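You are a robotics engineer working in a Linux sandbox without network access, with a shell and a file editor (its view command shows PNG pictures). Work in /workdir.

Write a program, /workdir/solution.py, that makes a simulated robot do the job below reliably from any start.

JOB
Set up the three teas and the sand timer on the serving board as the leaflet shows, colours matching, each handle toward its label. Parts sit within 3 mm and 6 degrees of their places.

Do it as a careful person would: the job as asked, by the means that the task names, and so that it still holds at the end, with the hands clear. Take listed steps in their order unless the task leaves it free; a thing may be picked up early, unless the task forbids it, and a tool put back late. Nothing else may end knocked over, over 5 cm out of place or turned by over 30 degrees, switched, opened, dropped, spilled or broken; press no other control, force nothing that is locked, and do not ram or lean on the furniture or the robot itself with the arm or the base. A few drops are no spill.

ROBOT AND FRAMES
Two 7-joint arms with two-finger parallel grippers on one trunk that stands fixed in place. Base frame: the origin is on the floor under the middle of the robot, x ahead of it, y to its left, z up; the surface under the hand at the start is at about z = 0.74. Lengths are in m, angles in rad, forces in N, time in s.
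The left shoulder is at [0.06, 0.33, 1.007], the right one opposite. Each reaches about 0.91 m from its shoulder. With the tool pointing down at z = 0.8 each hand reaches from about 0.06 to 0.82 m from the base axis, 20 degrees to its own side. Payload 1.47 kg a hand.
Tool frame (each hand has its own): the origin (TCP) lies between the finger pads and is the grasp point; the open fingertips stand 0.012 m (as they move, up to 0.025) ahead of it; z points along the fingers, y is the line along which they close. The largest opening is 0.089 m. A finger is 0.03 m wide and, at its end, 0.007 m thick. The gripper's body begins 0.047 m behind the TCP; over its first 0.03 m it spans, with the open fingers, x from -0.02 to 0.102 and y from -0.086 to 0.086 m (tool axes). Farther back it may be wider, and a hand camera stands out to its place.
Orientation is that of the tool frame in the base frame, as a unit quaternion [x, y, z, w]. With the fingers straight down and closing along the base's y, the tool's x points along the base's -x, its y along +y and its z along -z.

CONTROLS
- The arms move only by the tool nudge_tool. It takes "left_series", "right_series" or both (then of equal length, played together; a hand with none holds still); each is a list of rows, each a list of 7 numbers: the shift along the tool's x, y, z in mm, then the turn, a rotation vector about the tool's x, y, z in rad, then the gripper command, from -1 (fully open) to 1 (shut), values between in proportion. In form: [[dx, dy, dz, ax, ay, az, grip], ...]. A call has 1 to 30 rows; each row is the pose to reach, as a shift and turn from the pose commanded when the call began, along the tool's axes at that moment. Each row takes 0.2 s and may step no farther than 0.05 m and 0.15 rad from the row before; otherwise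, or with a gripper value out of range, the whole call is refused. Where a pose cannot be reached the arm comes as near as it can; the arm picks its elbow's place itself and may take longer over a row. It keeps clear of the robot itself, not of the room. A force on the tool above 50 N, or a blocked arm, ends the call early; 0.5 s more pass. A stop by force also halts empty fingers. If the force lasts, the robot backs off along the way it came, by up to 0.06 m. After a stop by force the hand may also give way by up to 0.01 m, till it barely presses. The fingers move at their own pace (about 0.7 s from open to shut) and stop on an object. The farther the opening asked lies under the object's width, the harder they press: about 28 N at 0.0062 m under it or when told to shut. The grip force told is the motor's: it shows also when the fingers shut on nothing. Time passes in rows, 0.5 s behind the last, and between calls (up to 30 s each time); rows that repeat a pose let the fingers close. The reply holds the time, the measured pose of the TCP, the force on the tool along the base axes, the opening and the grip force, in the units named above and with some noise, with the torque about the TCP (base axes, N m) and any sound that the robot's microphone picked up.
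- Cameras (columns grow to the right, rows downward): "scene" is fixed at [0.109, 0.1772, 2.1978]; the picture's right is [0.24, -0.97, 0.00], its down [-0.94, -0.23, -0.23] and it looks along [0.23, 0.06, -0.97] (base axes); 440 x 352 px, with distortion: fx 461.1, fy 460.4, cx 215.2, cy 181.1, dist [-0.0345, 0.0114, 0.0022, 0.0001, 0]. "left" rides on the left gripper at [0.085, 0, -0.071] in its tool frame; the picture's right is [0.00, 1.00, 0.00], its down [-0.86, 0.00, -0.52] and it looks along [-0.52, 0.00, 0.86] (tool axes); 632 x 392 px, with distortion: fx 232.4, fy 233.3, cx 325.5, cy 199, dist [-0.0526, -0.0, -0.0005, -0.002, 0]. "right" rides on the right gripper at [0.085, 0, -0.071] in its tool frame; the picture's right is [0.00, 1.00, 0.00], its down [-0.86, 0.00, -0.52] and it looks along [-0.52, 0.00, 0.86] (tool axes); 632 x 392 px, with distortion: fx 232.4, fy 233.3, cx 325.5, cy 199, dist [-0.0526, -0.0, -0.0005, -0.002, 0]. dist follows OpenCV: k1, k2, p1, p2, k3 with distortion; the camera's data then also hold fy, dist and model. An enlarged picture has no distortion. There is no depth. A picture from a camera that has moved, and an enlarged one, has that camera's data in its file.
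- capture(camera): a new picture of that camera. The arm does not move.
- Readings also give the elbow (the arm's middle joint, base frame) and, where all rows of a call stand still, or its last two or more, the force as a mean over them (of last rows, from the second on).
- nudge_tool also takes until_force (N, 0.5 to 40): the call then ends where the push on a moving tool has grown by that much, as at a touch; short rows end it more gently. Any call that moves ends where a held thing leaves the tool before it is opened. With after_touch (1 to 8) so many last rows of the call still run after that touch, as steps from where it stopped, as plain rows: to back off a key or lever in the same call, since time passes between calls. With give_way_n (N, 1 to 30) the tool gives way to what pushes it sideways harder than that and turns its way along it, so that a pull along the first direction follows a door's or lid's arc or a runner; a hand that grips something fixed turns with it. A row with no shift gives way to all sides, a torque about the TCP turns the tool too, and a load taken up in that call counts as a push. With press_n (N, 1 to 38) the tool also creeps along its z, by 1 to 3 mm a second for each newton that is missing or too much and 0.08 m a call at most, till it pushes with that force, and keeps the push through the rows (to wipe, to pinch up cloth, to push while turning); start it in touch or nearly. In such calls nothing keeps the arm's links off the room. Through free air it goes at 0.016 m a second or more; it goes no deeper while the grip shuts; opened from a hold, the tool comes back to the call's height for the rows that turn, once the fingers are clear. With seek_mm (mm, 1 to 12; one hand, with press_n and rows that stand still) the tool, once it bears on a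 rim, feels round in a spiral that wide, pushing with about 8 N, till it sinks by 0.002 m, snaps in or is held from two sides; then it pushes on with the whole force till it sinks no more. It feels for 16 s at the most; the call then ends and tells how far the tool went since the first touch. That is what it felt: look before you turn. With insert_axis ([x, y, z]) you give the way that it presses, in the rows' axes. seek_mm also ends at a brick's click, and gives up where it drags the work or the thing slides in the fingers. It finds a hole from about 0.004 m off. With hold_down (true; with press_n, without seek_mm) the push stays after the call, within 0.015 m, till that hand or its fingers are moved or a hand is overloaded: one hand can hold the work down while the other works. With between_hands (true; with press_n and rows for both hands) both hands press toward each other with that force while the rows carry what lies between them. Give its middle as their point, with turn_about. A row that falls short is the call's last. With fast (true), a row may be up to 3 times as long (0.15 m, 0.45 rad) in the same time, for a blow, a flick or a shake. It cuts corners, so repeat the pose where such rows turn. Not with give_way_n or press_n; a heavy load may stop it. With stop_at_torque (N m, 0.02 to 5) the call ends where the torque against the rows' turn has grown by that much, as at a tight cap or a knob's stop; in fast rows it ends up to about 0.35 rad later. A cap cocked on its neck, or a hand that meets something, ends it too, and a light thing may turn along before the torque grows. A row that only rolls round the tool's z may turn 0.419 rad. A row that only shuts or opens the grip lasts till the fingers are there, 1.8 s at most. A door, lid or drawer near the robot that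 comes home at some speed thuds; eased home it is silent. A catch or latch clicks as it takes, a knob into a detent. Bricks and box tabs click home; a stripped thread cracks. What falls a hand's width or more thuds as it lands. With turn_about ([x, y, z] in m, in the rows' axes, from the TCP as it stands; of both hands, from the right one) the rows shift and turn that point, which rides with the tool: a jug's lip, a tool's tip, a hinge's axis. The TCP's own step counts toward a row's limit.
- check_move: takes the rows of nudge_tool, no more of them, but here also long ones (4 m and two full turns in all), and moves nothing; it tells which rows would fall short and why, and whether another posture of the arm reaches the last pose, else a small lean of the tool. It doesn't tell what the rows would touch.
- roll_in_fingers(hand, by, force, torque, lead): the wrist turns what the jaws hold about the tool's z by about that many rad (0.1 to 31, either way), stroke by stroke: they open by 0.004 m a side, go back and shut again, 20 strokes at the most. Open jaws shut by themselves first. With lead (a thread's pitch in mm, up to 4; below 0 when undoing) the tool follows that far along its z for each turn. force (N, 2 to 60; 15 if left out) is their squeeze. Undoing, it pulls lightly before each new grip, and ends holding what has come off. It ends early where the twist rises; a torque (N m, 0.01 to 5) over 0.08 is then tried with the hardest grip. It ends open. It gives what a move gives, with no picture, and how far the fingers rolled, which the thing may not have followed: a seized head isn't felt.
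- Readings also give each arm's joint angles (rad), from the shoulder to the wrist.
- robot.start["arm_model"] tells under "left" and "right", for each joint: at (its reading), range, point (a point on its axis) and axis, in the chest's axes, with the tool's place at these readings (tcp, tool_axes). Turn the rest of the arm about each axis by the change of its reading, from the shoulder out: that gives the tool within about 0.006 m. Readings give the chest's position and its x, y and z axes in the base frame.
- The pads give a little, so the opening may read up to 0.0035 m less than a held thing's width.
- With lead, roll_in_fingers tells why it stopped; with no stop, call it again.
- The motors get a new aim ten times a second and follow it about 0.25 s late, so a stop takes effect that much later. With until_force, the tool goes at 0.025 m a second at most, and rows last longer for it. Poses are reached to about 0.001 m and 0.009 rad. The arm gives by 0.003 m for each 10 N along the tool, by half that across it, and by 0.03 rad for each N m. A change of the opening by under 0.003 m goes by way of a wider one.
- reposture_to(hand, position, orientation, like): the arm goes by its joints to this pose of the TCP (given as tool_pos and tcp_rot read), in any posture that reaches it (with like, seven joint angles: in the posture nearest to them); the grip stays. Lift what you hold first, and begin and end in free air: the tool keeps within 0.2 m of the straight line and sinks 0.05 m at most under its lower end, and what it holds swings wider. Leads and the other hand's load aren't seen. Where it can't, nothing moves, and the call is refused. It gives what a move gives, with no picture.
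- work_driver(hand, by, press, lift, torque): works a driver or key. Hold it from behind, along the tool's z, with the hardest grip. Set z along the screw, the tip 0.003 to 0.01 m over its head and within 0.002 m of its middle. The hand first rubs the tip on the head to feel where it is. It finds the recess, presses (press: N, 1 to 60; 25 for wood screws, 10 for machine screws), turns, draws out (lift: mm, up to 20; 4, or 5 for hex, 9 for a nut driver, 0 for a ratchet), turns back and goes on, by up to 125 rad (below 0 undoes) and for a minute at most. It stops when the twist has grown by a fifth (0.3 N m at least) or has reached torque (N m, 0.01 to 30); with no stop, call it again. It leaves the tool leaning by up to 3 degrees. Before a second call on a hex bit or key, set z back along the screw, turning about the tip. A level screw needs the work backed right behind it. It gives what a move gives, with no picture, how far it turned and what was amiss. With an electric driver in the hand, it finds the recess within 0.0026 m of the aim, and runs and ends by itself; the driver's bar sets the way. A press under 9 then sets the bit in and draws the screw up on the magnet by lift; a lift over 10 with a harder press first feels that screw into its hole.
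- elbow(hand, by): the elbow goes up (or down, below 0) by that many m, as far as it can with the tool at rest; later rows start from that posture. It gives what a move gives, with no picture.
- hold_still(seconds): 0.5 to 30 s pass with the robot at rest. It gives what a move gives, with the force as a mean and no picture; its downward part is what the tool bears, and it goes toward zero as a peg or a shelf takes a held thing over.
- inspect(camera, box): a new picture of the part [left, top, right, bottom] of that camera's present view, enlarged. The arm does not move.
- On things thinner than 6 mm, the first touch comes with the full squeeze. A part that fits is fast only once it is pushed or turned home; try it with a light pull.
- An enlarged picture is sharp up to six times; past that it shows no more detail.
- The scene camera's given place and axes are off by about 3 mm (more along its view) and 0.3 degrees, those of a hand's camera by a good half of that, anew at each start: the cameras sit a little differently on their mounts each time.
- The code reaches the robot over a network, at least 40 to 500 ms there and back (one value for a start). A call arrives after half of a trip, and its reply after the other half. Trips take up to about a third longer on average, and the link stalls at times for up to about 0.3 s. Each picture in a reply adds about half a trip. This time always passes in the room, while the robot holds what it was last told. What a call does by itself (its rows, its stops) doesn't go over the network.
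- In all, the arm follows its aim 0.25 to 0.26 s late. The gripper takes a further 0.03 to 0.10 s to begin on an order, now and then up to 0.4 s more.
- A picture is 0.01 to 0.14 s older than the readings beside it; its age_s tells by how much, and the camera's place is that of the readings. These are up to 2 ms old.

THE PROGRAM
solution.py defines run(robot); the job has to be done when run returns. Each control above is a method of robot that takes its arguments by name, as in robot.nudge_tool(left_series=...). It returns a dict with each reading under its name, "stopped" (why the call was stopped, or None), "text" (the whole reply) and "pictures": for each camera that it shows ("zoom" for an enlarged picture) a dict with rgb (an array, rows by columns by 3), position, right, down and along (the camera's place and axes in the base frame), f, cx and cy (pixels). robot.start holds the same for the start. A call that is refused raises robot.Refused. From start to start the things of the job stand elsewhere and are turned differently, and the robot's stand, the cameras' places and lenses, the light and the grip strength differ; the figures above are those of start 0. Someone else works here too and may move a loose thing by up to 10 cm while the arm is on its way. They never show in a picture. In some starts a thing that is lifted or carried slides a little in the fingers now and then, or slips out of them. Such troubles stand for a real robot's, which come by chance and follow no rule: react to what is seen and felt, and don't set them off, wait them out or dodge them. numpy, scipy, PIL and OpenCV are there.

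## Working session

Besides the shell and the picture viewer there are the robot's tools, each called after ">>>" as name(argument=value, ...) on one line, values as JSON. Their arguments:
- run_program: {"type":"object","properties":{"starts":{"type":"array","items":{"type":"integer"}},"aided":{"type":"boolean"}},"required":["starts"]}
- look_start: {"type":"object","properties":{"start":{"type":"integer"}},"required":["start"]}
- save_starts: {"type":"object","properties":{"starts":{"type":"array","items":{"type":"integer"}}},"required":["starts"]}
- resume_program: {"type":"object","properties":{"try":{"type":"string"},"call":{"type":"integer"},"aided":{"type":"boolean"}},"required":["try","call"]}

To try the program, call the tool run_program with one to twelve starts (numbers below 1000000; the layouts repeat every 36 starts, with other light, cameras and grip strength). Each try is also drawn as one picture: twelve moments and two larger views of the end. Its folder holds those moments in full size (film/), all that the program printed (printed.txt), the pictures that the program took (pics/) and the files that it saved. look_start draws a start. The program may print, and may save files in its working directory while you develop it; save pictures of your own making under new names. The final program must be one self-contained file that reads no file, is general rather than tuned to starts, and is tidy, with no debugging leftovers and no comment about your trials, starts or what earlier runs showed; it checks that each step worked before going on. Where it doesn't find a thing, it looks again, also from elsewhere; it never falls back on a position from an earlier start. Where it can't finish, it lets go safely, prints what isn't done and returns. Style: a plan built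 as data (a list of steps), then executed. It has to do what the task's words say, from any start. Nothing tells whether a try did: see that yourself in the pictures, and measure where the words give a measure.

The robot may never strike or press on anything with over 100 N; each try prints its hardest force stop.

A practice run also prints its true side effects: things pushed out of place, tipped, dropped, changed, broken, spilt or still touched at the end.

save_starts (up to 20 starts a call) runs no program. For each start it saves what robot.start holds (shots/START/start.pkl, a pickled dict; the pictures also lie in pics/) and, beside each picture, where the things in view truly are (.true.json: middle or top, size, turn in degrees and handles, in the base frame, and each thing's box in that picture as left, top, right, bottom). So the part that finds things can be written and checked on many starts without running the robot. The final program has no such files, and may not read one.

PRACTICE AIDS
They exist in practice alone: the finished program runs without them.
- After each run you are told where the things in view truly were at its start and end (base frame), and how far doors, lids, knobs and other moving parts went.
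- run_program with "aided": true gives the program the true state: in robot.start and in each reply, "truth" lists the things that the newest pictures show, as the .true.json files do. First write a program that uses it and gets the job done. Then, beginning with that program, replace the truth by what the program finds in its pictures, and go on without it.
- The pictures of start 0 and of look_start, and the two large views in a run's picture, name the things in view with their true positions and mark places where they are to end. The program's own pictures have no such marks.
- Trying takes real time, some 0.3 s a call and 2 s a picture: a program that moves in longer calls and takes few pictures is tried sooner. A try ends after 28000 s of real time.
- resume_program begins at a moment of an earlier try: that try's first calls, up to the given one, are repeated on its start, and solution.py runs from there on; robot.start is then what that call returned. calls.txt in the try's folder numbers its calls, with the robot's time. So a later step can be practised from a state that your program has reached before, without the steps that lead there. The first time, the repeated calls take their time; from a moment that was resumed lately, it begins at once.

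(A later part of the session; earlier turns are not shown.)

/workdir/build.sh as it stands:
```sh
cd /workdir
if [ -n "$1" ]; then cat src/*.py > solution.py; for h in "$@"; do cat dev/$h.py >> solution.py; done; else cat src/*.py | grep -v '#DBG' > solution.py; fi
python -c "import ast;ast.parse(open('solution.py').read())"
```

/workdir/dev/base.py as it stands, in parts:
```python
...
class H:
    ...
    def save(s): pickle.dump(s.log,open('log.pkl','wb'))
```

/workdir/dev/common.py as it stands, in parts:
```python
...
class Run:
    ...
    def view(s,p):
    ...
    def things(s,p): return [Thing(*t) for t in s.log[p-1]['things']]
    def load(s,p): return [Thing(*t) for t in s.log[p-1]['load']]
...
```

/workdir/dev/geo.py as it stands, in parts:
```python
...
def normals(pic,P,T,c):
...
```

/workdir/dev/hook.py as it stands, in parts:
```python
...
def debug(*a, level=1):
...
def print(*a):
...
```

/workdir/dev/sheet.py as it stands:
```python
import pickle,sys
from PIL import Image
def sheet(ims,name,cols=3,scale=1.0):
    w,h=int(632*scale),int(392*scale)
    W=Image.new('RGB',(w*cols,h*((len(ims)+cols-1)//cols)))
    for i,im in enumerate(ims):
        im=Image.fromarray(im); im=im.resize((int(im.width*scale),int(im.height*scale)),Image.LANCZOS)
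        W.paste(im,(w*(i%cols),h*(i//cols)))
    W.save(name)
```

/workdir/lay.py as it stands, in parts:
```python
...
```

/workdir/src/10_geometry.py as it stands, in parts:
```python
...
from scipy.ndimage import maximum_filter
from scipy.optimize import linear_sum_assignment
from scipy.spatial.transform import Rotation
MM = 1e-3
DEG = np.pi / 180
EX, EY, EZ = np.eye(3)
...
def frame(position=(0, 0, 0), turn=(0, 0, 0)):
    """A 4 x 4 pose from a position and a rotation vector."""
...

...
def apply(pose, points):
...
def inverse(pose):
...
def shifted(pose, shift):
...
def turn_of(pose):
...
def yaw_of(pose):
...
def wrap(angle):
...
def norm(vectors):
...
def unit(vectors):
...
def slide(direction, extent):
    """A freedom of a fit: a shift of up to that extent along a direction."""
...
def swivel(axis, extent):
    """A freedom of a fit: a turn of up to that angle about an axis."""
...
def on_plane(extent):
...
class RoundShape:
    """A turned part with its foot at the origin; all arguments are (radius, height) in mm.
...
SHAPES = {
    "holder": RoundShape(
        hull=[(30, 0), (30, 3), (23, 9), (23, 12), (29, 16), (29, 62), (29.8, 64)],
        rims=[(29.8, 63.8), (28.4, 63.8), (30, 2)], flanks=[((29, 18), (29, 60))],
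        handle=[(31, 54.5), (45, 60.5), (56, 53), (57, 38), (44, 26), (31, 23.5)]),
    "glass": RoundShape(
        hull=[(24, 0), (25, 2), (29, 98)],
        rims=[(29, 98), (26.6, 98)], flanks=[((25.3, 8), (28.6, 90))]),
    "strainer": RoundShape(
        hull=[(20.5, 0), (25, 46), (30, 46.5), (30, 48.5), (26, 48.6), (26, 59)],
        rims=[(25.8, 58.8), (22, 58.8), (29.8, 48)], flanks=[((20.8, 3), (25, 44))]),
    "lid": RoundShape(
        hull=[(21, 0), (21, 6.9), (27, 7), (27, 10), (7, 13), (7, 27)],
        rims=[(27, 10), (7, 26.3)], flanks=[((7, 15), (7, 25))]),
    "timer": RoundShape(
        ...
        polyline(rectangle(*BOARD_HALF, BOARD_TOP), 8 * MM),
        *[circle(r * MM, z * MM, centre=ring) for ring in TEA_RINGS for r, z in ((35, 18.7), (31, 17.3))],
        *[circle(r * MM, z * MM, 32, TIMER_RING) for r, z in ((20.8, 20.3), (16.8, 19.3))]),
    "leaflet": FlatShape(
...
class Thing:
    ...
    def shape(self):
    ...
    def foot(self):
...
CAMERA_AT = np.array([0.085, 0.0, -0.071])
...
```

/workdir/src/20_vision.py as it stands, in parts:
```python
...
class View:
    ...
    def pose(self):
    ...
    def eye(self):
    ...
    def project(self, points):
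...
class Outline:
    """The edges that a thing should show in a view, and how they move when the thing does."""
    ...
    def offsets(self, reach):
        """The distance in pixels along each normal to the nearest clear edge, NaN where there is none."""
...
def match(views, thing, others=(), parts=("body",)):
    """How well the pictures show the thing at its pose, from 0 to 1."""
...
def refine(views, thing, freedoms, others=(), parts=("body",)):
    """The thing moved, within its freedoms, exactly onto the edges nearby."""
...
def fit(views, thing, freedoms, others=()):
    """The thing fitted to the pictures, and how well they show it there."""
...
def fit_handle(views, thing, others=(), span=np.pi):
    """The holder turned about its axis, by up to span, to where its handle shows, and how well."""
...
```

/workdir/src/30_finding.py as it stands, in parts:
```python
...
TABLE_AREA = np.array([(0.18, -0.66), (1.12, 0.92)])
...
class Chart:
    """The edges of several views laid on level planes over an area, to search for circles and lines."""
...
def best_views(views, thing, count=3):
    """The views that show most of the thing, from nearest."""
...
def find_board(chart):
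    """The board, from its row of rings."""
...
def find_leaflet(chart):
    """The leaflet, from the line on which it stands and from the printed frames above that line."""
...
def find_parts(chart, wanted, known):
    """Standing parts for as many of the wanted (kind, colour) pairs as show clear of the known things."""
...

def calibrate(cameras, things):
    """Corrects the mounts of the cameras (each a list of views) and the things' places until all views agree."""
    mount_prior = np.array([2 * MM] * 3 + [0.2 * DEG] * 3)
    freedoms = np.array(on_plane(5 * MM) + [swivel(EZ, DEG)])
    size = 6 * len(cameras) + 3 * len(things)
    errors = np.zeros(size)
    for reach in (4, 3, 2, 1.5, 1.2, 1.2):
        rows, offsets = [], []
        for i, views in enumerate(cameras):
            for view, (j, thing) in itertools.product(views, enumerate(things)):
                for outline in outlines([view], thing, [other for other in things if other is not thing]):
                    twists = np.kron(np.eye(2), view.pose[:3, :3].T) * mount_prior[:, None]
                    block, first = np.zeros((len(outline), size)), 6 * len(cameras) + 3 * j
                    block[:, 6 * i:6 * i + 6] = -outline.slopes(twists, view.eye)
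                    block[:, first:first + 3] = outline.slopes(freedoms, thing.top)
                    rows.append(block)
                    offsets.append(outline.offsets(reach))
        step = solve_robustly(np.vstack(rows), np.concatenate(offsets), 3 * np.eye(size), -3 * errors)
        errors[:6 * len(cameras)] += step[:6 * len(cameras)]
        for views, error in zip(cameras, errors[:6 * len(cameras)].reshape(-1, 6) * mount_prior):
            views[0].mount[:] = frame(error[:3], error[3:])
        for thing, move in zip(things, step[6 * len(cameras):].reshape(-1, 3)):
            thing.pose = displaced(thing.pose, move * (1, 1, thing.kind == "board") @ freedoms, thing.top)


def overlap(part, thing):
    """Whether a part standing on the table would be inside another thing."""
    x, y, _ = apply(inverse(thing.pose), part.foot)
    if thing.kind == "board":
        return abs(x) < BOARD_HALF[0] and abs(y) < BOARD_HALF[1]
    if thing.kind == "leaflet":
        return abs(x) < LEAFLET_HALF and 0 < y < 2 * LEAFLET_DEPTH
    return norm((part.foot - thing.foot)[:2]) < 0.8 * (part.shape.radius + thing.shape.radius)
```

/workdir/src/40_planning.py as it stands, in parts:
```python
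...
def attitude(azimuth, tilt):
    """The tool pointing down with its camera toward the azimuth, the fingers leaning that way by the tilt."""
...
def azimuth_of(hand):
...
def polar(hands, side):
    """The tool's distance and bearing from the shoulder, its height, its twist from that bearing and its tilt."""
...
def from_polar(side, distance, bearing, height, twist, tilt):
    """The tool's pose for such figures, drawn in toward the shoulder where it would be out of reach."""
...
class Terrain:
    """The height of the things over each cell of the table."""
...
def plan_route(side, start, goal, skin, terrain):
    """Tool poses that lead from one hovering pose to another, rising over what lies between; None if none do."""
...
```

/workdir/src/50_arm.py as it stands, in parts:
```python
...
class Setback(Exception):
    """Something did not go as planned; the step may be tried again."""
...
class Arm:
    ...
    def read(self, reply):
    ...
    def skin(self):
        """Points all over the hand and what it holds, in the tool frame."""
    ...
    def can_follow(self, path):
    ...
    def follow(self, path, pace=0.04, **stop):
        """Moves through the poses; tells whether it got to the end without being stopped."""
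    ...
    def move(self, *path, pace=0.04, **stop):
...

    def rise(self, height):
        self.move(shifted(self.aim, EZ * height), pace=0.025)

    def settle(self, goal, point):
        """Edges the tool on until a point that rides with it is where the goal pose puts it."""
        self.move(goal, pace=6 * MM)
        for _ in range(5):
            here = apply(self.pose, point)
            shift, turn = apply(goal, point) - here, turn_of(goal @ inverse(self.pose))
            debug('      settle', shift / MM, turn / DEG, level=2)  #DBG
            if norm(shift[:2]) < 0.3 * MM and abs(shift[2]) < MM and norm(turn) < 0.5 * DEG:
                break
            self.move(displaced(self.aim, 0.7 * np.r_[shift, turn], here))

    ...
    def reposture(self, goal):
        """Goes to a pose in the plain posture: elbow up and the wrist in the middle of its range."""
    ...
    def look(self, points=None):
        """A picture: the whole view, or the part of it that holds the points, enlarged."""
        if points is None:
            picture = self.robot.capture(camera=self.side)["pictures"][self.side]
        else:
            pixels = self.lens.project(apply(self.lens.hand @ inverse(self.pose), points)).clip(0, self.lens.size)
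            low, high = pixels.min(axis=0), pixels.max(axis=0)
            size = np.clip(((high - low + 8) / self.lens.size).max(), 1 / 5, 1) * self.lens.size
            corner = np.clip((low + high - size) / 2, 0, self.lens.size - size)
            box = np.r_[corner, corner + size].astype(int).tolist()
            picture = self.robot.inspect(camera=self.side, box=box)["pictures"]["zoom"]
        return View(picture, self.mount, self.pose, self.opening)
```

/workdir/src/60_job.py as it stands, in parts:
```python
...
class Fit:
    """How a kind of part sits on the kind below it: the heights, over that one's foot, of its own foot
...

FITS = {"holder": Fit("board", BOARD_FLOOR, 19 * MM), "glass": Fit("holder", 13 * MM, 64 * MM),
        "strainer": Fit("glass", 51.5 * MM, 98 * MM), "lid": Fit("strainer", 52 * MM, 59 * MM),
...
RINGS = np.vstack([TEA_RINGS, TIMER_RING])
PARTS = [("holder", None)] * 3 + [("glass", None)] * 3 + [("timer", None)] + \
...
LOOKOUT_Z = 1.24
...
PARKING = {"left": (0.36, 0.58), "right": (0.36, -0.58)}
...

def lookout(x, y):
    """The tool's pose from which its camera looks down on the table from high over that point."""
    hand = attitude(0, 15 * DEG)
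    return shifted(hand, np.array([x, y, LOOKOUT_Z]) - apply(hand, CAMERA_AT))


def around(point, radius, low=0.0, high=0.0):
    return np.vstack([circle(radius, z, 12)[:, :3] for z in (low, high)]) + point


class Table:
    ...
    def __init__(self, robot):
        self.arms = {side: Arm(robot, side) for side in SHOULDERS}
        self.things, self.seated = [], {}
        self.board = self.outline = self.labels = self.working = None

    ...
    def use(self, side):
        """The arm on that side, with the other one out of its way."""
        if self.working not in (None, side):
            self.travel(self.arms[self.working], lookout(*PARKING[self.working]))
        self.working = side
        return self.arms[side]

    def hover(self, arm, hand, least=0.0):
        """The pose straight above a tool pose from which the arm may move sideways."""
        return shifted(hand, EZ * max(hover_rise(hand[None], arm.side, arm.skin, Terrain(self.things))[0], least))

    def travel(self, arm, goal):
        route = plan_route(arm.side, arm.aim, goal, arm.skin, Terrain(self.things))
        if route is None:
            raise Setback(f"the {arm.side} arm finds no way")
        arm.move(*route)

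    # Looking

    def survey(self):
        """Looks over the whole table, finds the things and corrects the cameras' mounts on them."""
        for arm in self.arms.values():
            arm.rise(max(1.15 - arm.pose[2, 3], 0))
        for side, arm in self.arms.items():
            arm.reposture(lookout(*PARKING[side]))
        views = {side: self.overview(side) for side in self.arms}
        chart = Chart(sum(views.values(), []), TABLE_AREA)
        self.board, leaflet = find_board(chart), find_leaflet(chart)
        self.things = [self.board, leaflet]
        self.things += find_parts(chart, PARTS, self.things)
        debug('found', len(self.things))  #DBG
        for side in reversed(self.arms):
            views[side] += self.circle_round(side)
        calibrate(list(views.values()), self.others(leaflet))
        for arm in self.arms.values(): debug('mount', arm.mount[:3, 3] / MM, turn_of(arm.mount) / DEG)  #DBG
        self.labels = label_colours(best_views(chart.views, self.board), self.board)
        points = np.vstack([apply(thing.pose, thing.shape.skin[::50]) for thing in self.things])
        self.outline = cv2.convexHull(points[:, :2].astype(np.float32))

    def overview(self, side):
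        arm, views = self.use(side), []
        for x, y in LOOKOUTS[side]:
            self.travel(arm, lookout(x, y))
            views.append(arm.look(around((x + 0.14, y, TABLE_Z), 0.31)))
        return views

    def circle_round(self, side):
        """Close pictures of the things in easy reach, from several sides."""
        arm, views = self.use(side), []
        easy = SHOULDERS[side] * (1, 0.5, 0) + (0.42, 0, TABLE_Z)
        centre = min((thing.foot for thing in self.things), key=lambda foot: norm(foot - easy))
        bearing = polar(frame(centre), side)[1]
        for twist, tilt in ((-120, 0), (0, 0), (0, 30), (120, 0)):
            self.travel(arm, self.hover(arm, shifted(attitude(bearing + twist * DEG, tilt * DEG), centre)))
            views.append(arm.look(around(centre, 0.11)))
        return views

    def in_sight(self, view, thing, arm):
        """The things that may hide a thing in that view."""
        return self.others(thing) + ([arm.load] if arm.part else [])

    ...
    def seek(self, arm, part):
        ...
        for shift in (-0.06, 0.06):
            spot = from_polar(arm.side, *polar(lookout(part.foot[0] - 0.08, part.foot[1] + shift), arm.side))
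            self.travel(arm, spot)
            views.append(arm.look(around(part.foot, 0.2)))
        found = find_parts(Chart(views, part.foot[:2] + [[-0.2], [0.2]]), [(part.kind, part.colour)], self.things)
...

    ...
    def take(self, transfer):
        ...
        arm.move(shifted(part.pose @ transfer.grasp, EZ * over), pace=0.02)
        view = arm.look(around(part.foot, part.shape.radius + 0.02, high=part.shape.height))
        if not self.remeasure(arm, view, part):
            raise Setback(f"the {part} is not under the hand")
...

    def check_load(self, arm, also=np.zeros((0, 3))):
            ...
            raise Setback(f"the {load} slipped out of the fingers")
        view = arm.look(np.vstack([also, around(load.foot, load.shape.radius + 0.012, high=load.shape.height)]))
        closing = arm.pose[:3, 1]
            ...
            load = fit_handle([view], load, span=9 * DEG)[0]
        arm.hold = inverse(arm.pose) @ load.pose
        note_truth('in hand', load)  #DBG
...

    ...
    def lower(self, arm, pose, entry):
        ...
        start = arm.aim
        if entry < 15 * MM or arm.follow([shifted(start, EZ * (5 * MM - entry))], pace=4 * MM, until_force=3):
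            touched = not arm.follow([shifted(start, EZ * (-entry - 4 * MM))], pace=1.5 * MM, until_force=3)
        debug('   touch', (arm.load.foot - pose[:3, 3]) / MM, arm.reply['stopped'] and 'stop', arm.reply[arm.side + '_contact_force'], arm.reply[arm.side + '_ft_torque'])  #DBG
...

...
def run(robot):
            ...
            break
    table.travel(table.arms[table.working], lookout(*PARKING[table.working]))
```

View /workdir/v/a.png

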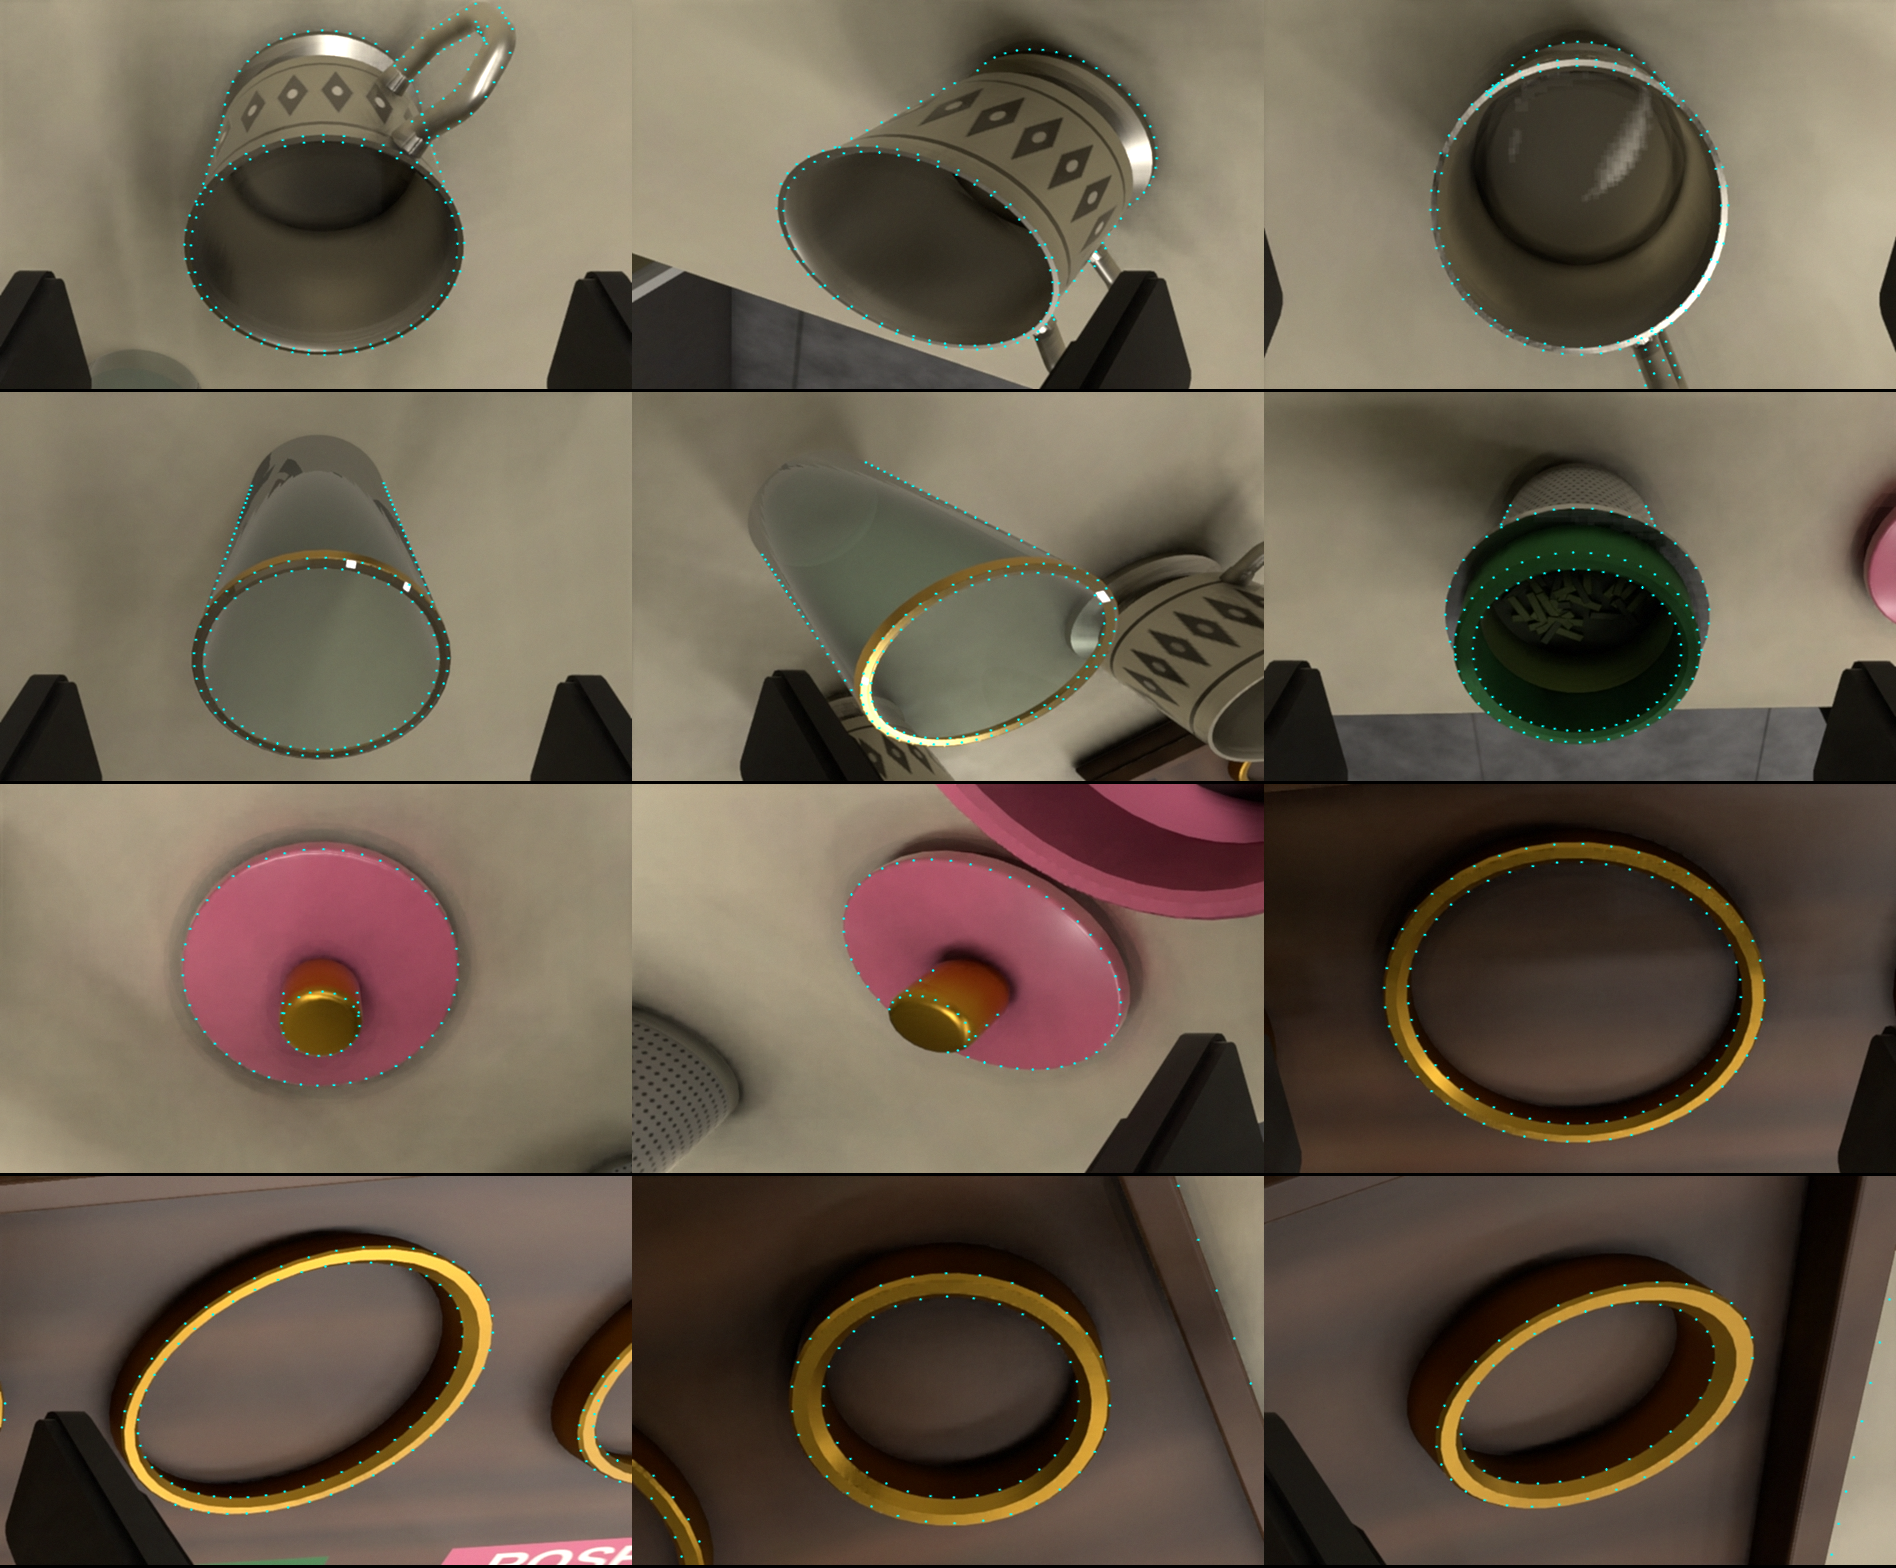

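```bash
cd /workdir && cat > dev/rims.py <<'E'
from common import *
from scipy.optimize import least_squares
R=Run('010'); T0=R.things(20)
RIMS={'holder':[(29.8,63.8),(28.4,63.8),(30,2)],'glass':[(29,98),(26.6,98),(24.5,.5)],'strainer':[(25.8,58.8),(22,58.8),(29.8,48),(20.3,.5)],'lid':[(27,10),(7,26.3),(27,7.3)],'big':[(35,18.4),(31,16.9)],'small':[(20.8,20),(16.8,18.6)]}
HULL={'big':[(35,12),(35,12.1)],'small':[(20,12),(20,12.1)]}
items=[]; obs=[]
views={p:R.view(p) for p in range(17,62)}
for t in T0:
    if t.kind in RIMS: items.append(t)
b=T0[0]; items+=[Thing('big',b.pose@frame((*RINGS[1],0))),Thing('small',b.pose@frame((*RINGS[3],0)))]
V=[]
for k in HULL: SHAPES[k]=RoundShape(HULL[k],RIMS[k])
for p,v in views.items():
    j=int(np.argmin([norm(v.project((t.foot+t.top)/2)-v.size/2) for t in items])); V.append((p,v,j))
print([(p,items[j].kind[:2]) for p,v,j in V][::3])
names=['x','y','z','rx','ry','rz']+[f'{j}{a}' for j in sorted({j for *_,j in V}) for a in'xy']+[f'{k}{i}{a}' for k in RIMS for i in range(len(RIMS[k])) for a in'rz']
x=np.zeros(len(names)); m0=R.mounts['left'].copy(); x[:6]=np.r_[m0[:3,3]/MM,turn_of(m0)/DEG*10]
HU={k:SHAPES[k].hull/MM for k in RIMS}
for it,reach in enumerate((4,3,2.5)):
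    P=dict(zip(names,x)); obs=[]
    for p,v,j in V:
        v.mount=frame(x[:3]*MM,x[3:6]*DEG/10); t=items[j]; k=t.kind
        rr=[(r+P[f'{k}{i}r'],z+P[f'{k}{i}z']) for i,(r,z) in enumerate(RIMS[k])]
        SHAPES[k]=RoundShape(HU[k],rr); o=[u for u in T0 if u is not t]
        f,sc=fit([v],t,on_plane(.004),o)
        for i,(r,z) in enumerate(rr):
            SHAPES[k]=RoundShape(HU[k],[(r,z)]); O=Outline(v,f,o)
            if len(O)<3: continue
            d=O.offsets(reach); g=np.isfinite(d); L=apply(inverse(f.pose),O.points[g])
            if k in HULL and i==1: 
                far=(unit(L[:,:2])@unit(apply(inverse(f.pose),v.eye)[:2]))<.3
            else: far=np.ones(len(L),bool)
            obs.append((p,v,j,k,i,unit(L[far,:2]),(O.pixels[g]+O.normals[g]*d[g,None])[far],O.normals[g][far]))
    def res(x,split=False):
        P=dict(zip(names,x)); out=[]; M=frame(x[:3]*MM,x[3:6]*DEG/10)
        for p,v,j,k,i,u,px,n in obs:
            v.mount=M; r,z=RIMS[k][i]; L=np.c_[u*(r+P[f'{k}{i}r']),np.full(len(u),z+P[f'{k}{i}z'])]*MM
            out.append(((v.project(apply(items[j].pose,L)+np.array([P[f'{j}x'],P[f'{j}y'],0])*MM)-px)*n).sum(1))
        prior=np.array([50 if n in('glass0z','glass1z') else .5 for n in names])
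        return out if split else np.concatenate(out+[x*prior])
    r=least_squares(res,x,loss='cauchy',f_scale=.5,max_nfev=12); x=r.x; P=dict(zip(names,x)); e=res(x,True)
    print('mount',x[:6].round(2),'med',np.median(np.abs(np.concatenate(e))))
for k in RIMS:
    print(k,['(%.2f,%.2f) n%d e%.2f'%(r+P[f'{k}{i}r'],z+P[f'{k}{i}z'],len(E),np.median(np.abs(E))) for i,(r,z) in enumerate(RIMS[k]) for E in [np.concatenate([a for a,o in zip(e,obs) if o[3]==k and o[4]==i])]])
print([(items[j].kind,((items[j].foot[:2]/MM+[P[f'{j}x'],P[f'{j}y']])).round(2)) for j in sorted({j for *_,j in V})])
np.save('v/mount010.npy',frame(x[:3]*MM,x[3:6]*DEG/10))
E
python dev/rims.py
```

```text
[(17, 'ho'), (20, 'ho'), (23, 'ho'), (26, 'gl'), (29, 'gl'), (32, 'st'), (35, 'st'), (38, 'st'), (41, 'st'), (44, 'li'), (47, 'li'), (50, 'li'), (53, 'bi'), (56, 'bi'), (59, 'sm')]
mount [-0.74  0.22  3.18 -1.07  1.2  -1.09] med 0.5191959000710817
mount [-0.75  0.24  3.12 -1.12  1.26 -1.04] med 0.46982392652508537
mount [-0.76  0.22  3.12 -1.21  1.26 -1.03] med 0.4751016886974373
holder ['(29.75,62.90) n283 e0.64', '(29.26,63.64) n263 e1.07', '(29.88,0.94) n144 e0.63']
glass ['(28.99,98.84) n330 e0.54', '(26.53,98.80) n331 e0.69', '(25.01,2.99) n130 e0.37']
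strainer ['(25.93,58.95) n615 e0.39', '(22.07,58.96) n624 e0.32', '(29.69,48.08) n402 e0.30', '(20.51,2.21) n194 e0.54']
lid ['(26.67,11.08) n322 e0.87', '(7.09,27.17) n111 e0.93', '(26.66,8.00) n167 e0.65']
big ['(34.54,18.68) n259 e0.58', '(30.87,17.14) n171 e0.42']
small ['(20.37,20.82) n228 e0.27', '(16.78,19.31) n145 e0.35']
[('strainer', array([389.46, 119.  ])), ('lid', array([353.72, 213.07])), ('strainer', array([360.83, 322.11])), ('glass', array([487.79, 675.68])), ('holder', array([420.3 , 553.05])), ('big', array([571.2 , 279.13])), ('small', array([571.32, 106.39]))]
```

```bash
cd /workdir && python - <<'E'
p='src/10_geometry.py'; s=open(p).read()
s=s.replace("rims=[(29.8, 63.8), (28.4, 63.8), (30, 2)]","rims=[(29.8, 62.5), (28.3, 63.2), (29.9, 0.6)]")
s=s.replace("rims=[(29, 98), (26.6, 98)]","rims=[(29, 98.2), (26.6, 98.2), (25, 2.4)]")
s=s.replace("rims=[(25.8, 58.8), (22, 58.8), (29.8, 48)]","rims=[(25.9, 58.4), (22, 58.4), (29.7, 47.5), (20.5, 1.6)]")
s=s.replace("rims=[(27, 10), (7, 26.3)]","rims=[(26.7, 10.5), (26.7, 7.4), (7, 26.6)]").replace("(27, 7), (27, 10), (7, 13)","(27, 7), (27, 10.4), (7, 13)")
s=s.replace("((35, 18.7), (31, 17.3))","((34.6, 18.1), (31, 16.6))").replace("((20.8, 20.3), (16.8, 19.3))","((20.4, 20.2), (16.8, 18.7))")
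open(p,'w').write(s)
p='src/30_finding.py'; s=open(p).read()
a=s.index("def calibrate"); b=s.index("def overlap")
s=s[:a]+'''def sighting(view, part, things):
    """The pixel at which a picture shows the middle of a part's top; None unless it shows the part clearly."""
    others = [thing for thing in things if thing is not part]
    if Outline(view, part, others).share > 0.75:
        seen, score = fit([view], part, on_plane(6 * MM), others)
        if score > 0.55:
            return view.project(seen.top)
    return None


def calibrate(mounts, views, parts, things):
    """Corrects the cameras' mounts and the parts' places so that all sightings of the parts agree."""
    spreads = np.r_[([2 * MM] * 3 + [0.2 * DEG] * 3) * len(mounts), [5 * MM] * 2 * len(parts)]
    starts = [part.pose for part in parts]
    sightings = [(view, part, pixel) for view in views for part in parts
                 if (pixel := sighting(view, part, things)) is not None]

    def misfit(errors):
        mount_errors, shifts = np.split(errors * spreads, [6 * len(mounts)])
        for mount, error in zip(mounts, mount_errors.reshape(-1, 6)):
            mount[:] = frame(error[:3], error[3:])
        for part, start, shift in zip(parts, starts, shifts.reshape(-1, 2)):
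            part.pose = shifted(start, (*shift, 0))
        return np.concatenate([errors / 2] + [
            (view.project(part.top) - pixel) / (0.3 + 0.1 * MM * view.focus / norm(view.eye - part.top))
            for view, part, pixel in sightings])

    misfit(least_squares(misfit, np.zeros(len(spreads)), loss="soft_l1").x)


'''+s[b:]
open(p,'w').write(s)
p='src/10_geometry.py'; s=open(p).read()
s=s.replace("import linear_sum_assignment","import least_squares, linear_sum_assignment")
open(p,'w').write(s)
E
cat > dev/t13.py <<'E'
from common import *
R=Run('010'); print(np.load('v/mount010.npy')[:3,3]/MM)
for ps in ([24,26,27,29],[24,26,27,29,30],[31,33,34,35,36],[37,39,40,42,43],[37,39,40,42]):
    T=R.things(20); 
    for m in R.mounts.values(): m[:]=np.eye(4)
    V=[R.view(p) for p in list(range(1,9))+ps]
    for k in range(2):
        t0=time.time(); calibrate(list(R.mounts.values()),V,[t for t in T if t.kind in('glass','strainer','lid')],T)
        print(ps,[(np.round(m[:3,3]/MM,2),np.round(turn_of(m)/DEG*10,2)) for m in R.mounts.values()][0],round(time.time()-t0,1))
E
python dev/t13.py
```

```text
[-0.7556  0.2173  3.1226]
[24, 26, 27, 29] (array([-0.12,  1.55,  2.02]), array([-0.92, -1.52, -2.22])) 5.3
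[24, 26, 27, 29] (array([-0.14,  0.43,  3.12]), array([-1.44, -0.63, -2.18])) 4.7
[24, 26, 27, 29, 30] (array([-0.31,  1.69,  2.26]), array([-0.02, -1.21, -2.27])) 5.7
[24, 26, 27, 29, 30] (array([-0.19,  0.45,  3.29]), array([-1.02, -0.6 , -2.48])) 4.9
[31, 33, 34, 35, 36] (array([-0.68,  0.1 ,  3.09]), array([-2.22,  1.04, -1.43])) 4.6
[31, 33, 34, 35, 36] (array([-0.71,  0.04,  3.46]), array([-1.52,  1.03, -1.07])) 4.0
[37, 39, 40, 42, 43] (array([-0.56,  0.37,  2.94]), array([-1.09,  0.75, -0.7 ])) 5.3
[37, 39, 40, 42, 43] (array([-0.74,  0.2 ,  3.54]), array([-0.92,  1.25, -1.01])) 4.0
[37, 39, 40, 42] (array([-0.67,  0.41,  3.04]), array([-1.36,  0.69, -0.81])) 5.0
[37, 39, 40, 42] (array([-0.73,  0.16,  3.6 ]), array([-1.3 ,  1.21, -1.1 ])) 3.5
```

```bash
cd /workdir
python - <<'E'
p='src/60_job.py'; s=open(p).read()
def sub(a,b,new):
    global s
    i=s.index(a); j=s.index(b,i); s=s[:i]+new+s[j:]
s=s.replace('Fit("holder", 13 * MM','Fit("holder", 16 * MM')
sub("def lookout","def around",'''def lookout(side, x, y):
    """The tool's pose from which its camera looks down on the table from high over that point, or near it."""
    hand = attitude(0, 15 * DEG)
    return from_polar(side, *polar(shifted(hand, np.array([x, y, LOOKOUT_Z]) - apply(hand, CAMERA_AT)), side))


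''')
s=s.replace("lookout(*PARKING[self.working])","lookout(self.working, *PARKING[self.working])").replace("lookout(*PARKING[table.working])","lookout(table.working, *PARKING[table.working])")
s=s.replace("self.travel(arm, lookout(x, y))","self.travel(arm, lookout(side, x, y))")
s=s.replace('''            spot = from_polar(arm.side, *polar(lookout(part.foot[0] - 0.08, part.foot[1] + shift), arm.side))
            self.travel(arm, spot)
''','''            self.travel(arm, lookout(arm.side, part.foot[0] - 0.08, part.foot[1] + shift))
''')
sub("    def travel","    # Looking",'''    def travel(self, arm, goal):
        """Moves over the things to a hovering pose; a posture that bars the way is straightened first."""
        for straightened in (False, True):
            if straightened:
                debug('STRAIGHTEN', route is None)  #DBG
                self.straighten(arm)
            route = plan_route(arm.side, arm.aim, goal, arm.skin, Terrain(self.things))
            if route and arm.can_follow(route[::-3][::-1]):
                return arm.move(*route)
        raise Setback(f"the {arm.side} arm finds no way")

    def straighten(self, arm):
        """Takes an arm high up and then, in its plain posture, to its parking place."""
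        distance, bearing, height, twist, tilt = polar(arm.aim, arm.side)
        arm.follow([from_polar(arm.side, distance, bearing, z, twist, tilt) for z in np.linspace(height, 1.15, 6)])
        arm.reposture(lookout(arm.side, *PARKING[arm.side]))

''')
sub("        for arm in self.arms.values():\n            arm.rise","        views = {side",'''        for arm in self.arms.values():
            arm.move(shifted(arm.aim, EZ * (1.15 - arm.aim[2, 3])))
        for side, arm in self.arms.items():
            arm.reposture(lookout(side, *PARKING[side]))
''')
sub("        views = {side","        self.labels",'''        views = self.overview("left") + self.overview("right")
        chart = Chart(views, TABLE_AREA)
        self.board, leaflet = find_board(chart), find_leaflet(chart)
        self.things = [self.board, leaflet]
        self.things += find_parts(chart, PARTS, self.things)
        debug('found', len(self.things))  #DBG
        landmarks = [thing for thing in self.things if thing.kind in ("strainer", "lid", "glass")]
        close = self.circle_round("right", landmarks) + self.circle_round("left", landmarks)
        for _ in range(2):
            calibrate([arm.mount for arm in self.arms.values()], views + close, landmarks, self.things)
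        for thing in self.others(*landmarks):
            thing.pose = fit(best_views(views, thing), thing, on_plane(5 * MM), self.others(thing))[0].pose
        for arm in self.arms.values(): debug('mount', arm.mount[:3, 3] / MM, turn_of(arm.mount) / DEG)  #DBG
''')
sub("    def circle_round","    def in_sight",'''    def circle_round(self, side, parts):
        """Close pictures from all sides of a part in easy reach, at best of a strainer, whose rim is sharpest."""
        def drawback(part):
            return abs(polar(part.pose, side)[0] - 0.52) + (0 if part.kind == "strainer" else 0.15)

        arm, views = self.use(side), []
        for part in sorted(parts, key=drawback)[:3]:
            bearing = polar(part.pose, side)[1]
            for twist, aside in ((-120, 0), (0, 0.11), (0, -0.11), (120, 0)):
                hand = shifted(attitude(bearing + twist * DEG, 0), part.top) @ frame(EY * aside)
                self.travel(arm, from_polar(side, *polar(self.hover(arm, hand), side)))
                views.append(arm.look(around(part.foot, part.shape.radius + 0.01, high=part.shape.height)))
            if sum(sighting(view, part, self.things) is not None for view in views[-4:]) >= 3:
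                break
        return views

''')
sub("        view = arm.look(np.vstack([also","        arm.hold = inverse(arm.pose) @ load.pose",'''        view = arm.look(np.vstack([also, apply(load.pose, load.shape.skin[::20])]))
        closing = arm.pose[:3, 1]
        level = [slide(unit(np.cross(closing, EZ)), 3 * MM), slide(closing, 1.5 * MM)]
        slipping = level + [slide(EZ, 8 * MM), swivel(closing, 8 * DEG)]
        steady, score = fit([view], load, level)
        near = refine([view], refine([view], steady, slipping), slipping)
        slid, slid_score = max((near, match([view], near)), fit([view], load, slipping), key=lambda pair: pair[1])
        F = inverse(frame(load.foot, turn_of(frame(turn=EZ * azimuth_of(arm.pose)))))  #DBG
        debug('   in hand w', arm.opening, 'steady', apply(F, steady.foot) / MM, '%.2f' % score, 'slid', apply(F, slid.foot) / MM, 'pitch %.1f' % (turn_of(slid.pose @ inverse(load.pose)) @ closing / DEG), '%.2f' % slid_score)  #DBG
        load = slid if slid_score > score + 0.08 else steady
        if load.kind == "holder":
            turned, score = fit_handle([view], load, span=15 * DEG)
            debug('      handle %.1f %.2f' % (wrap(yaw_of(turned.pose) - yaw_of(load.pose)) / DEG, score))  #DBG
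            load = turned if score > 0.3 else load
''')
s=s.replace('''        view = arm.look(around(part.foot, part.shape.radius + 0.02, high=part.shape.height))
''','''        view = arm.look(apply(part.pose, part.shape.skin[::20]))
''')
s=s.replace('''            touched = not arm.follow(''','''            arm.follow(''')
open(p,'w').write(s)
p='src/50_arm.py'; s=open(p).read()
sub("    def rise","    def settle","")
s=s.replace("((high - low + 8) / self.lens.size)","((high - low + 16) / self.lens.size)")
open(p,'w').write(s)
E
sh build.sh hook
```

```text
(no output)
```

>>> run_program(starts=[0], aided=true)

```text
start 0: the program ran to its end; ended at 758 s after 434 calls; force stops 0; side effects: none; picture: runs/011_start0/film.png
truly, at the start (base frame, m): serving board middle [0.555, 0.25, 0.75], turned -90.0 degrees; glass holder middle [0.564, 0.528, 0.772], turned 132.0 degrees; tea glass middle [0.487, 0.676, 0.789], turned 70.0 degrees; black strainer middle [0.374, -0.014, 0.769], turned 4.0 degrees; black strainer lid middle [0.678, 0.388, 0.753], turned -36.0 degrees; glass holder middle [0.412, 0.541, 0.772], turned -34.0 degrees; tea glass middle [0.705, 0.051, 0.789], turned -65.0 degrees; green strainer middle [0.361, 0.323, 0.769], turned -125.0 degrees; green strainer lid middle [0.377, -0.134, 0.753], turned -49.0 degrees; glass holder middle [0.704, -0.055, 0.772], turned -77.0 degrees; tea glass middle [0.509, -0.019, 0.789], turned -29.0 degrees; pink strainer middle [0.389, 0.12, 0.769], turned -165.0 degrees; pink strainer lid middle [0.353, 0.214, 0.753], turned 76.0 degrees; sand timer middle [0.685, -0.138, 0.778], turned 55.0 degrees
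truly, at the end (base frame, m): serving board middle [0.555, 0.25, 0.75], turned -90.0 degrees; glass holder middle [0.557, 0.374, 0.784], turned -90.0 degrees; tea glass middle [0.573, 0.374, 0.817], turned 40.0 degrees; black strainer middle [0.571, 0.374, 0.85], turned 84.0 degrees; black strainer lid middle [0.571, 0.374, 0.886], turned -86.0 degrees; glass holder middle [0.557, 0.28, 0.784], turned -90.0 degrees; tea glass middle [0.572, 0.185, 0.817], turned -95.0 degrees; green strainer middle [0.573, 0.279, 0.85], turned -156.0 degrees; green strainer lid middle [0.573, 0.278, 0.886], turned 1.0 degrees; glass holder middle [0.556, 0.186, 0.784], turned -90.0 degrees; tea glass middle [0.573, 0.279, 0.817], turned -37.0 degrees; pink strainer middle [0.573, 0.185, 0.85], turned -164.0 degrees; pink strainer lid middle [0.572, 0.185, 0.886], turned 77.0 degrees; sand timer middle [0.57, 0.107, 0.79], turned 93.0 degrees
[c192 p47] glass on ring 2: the glass was moved
```

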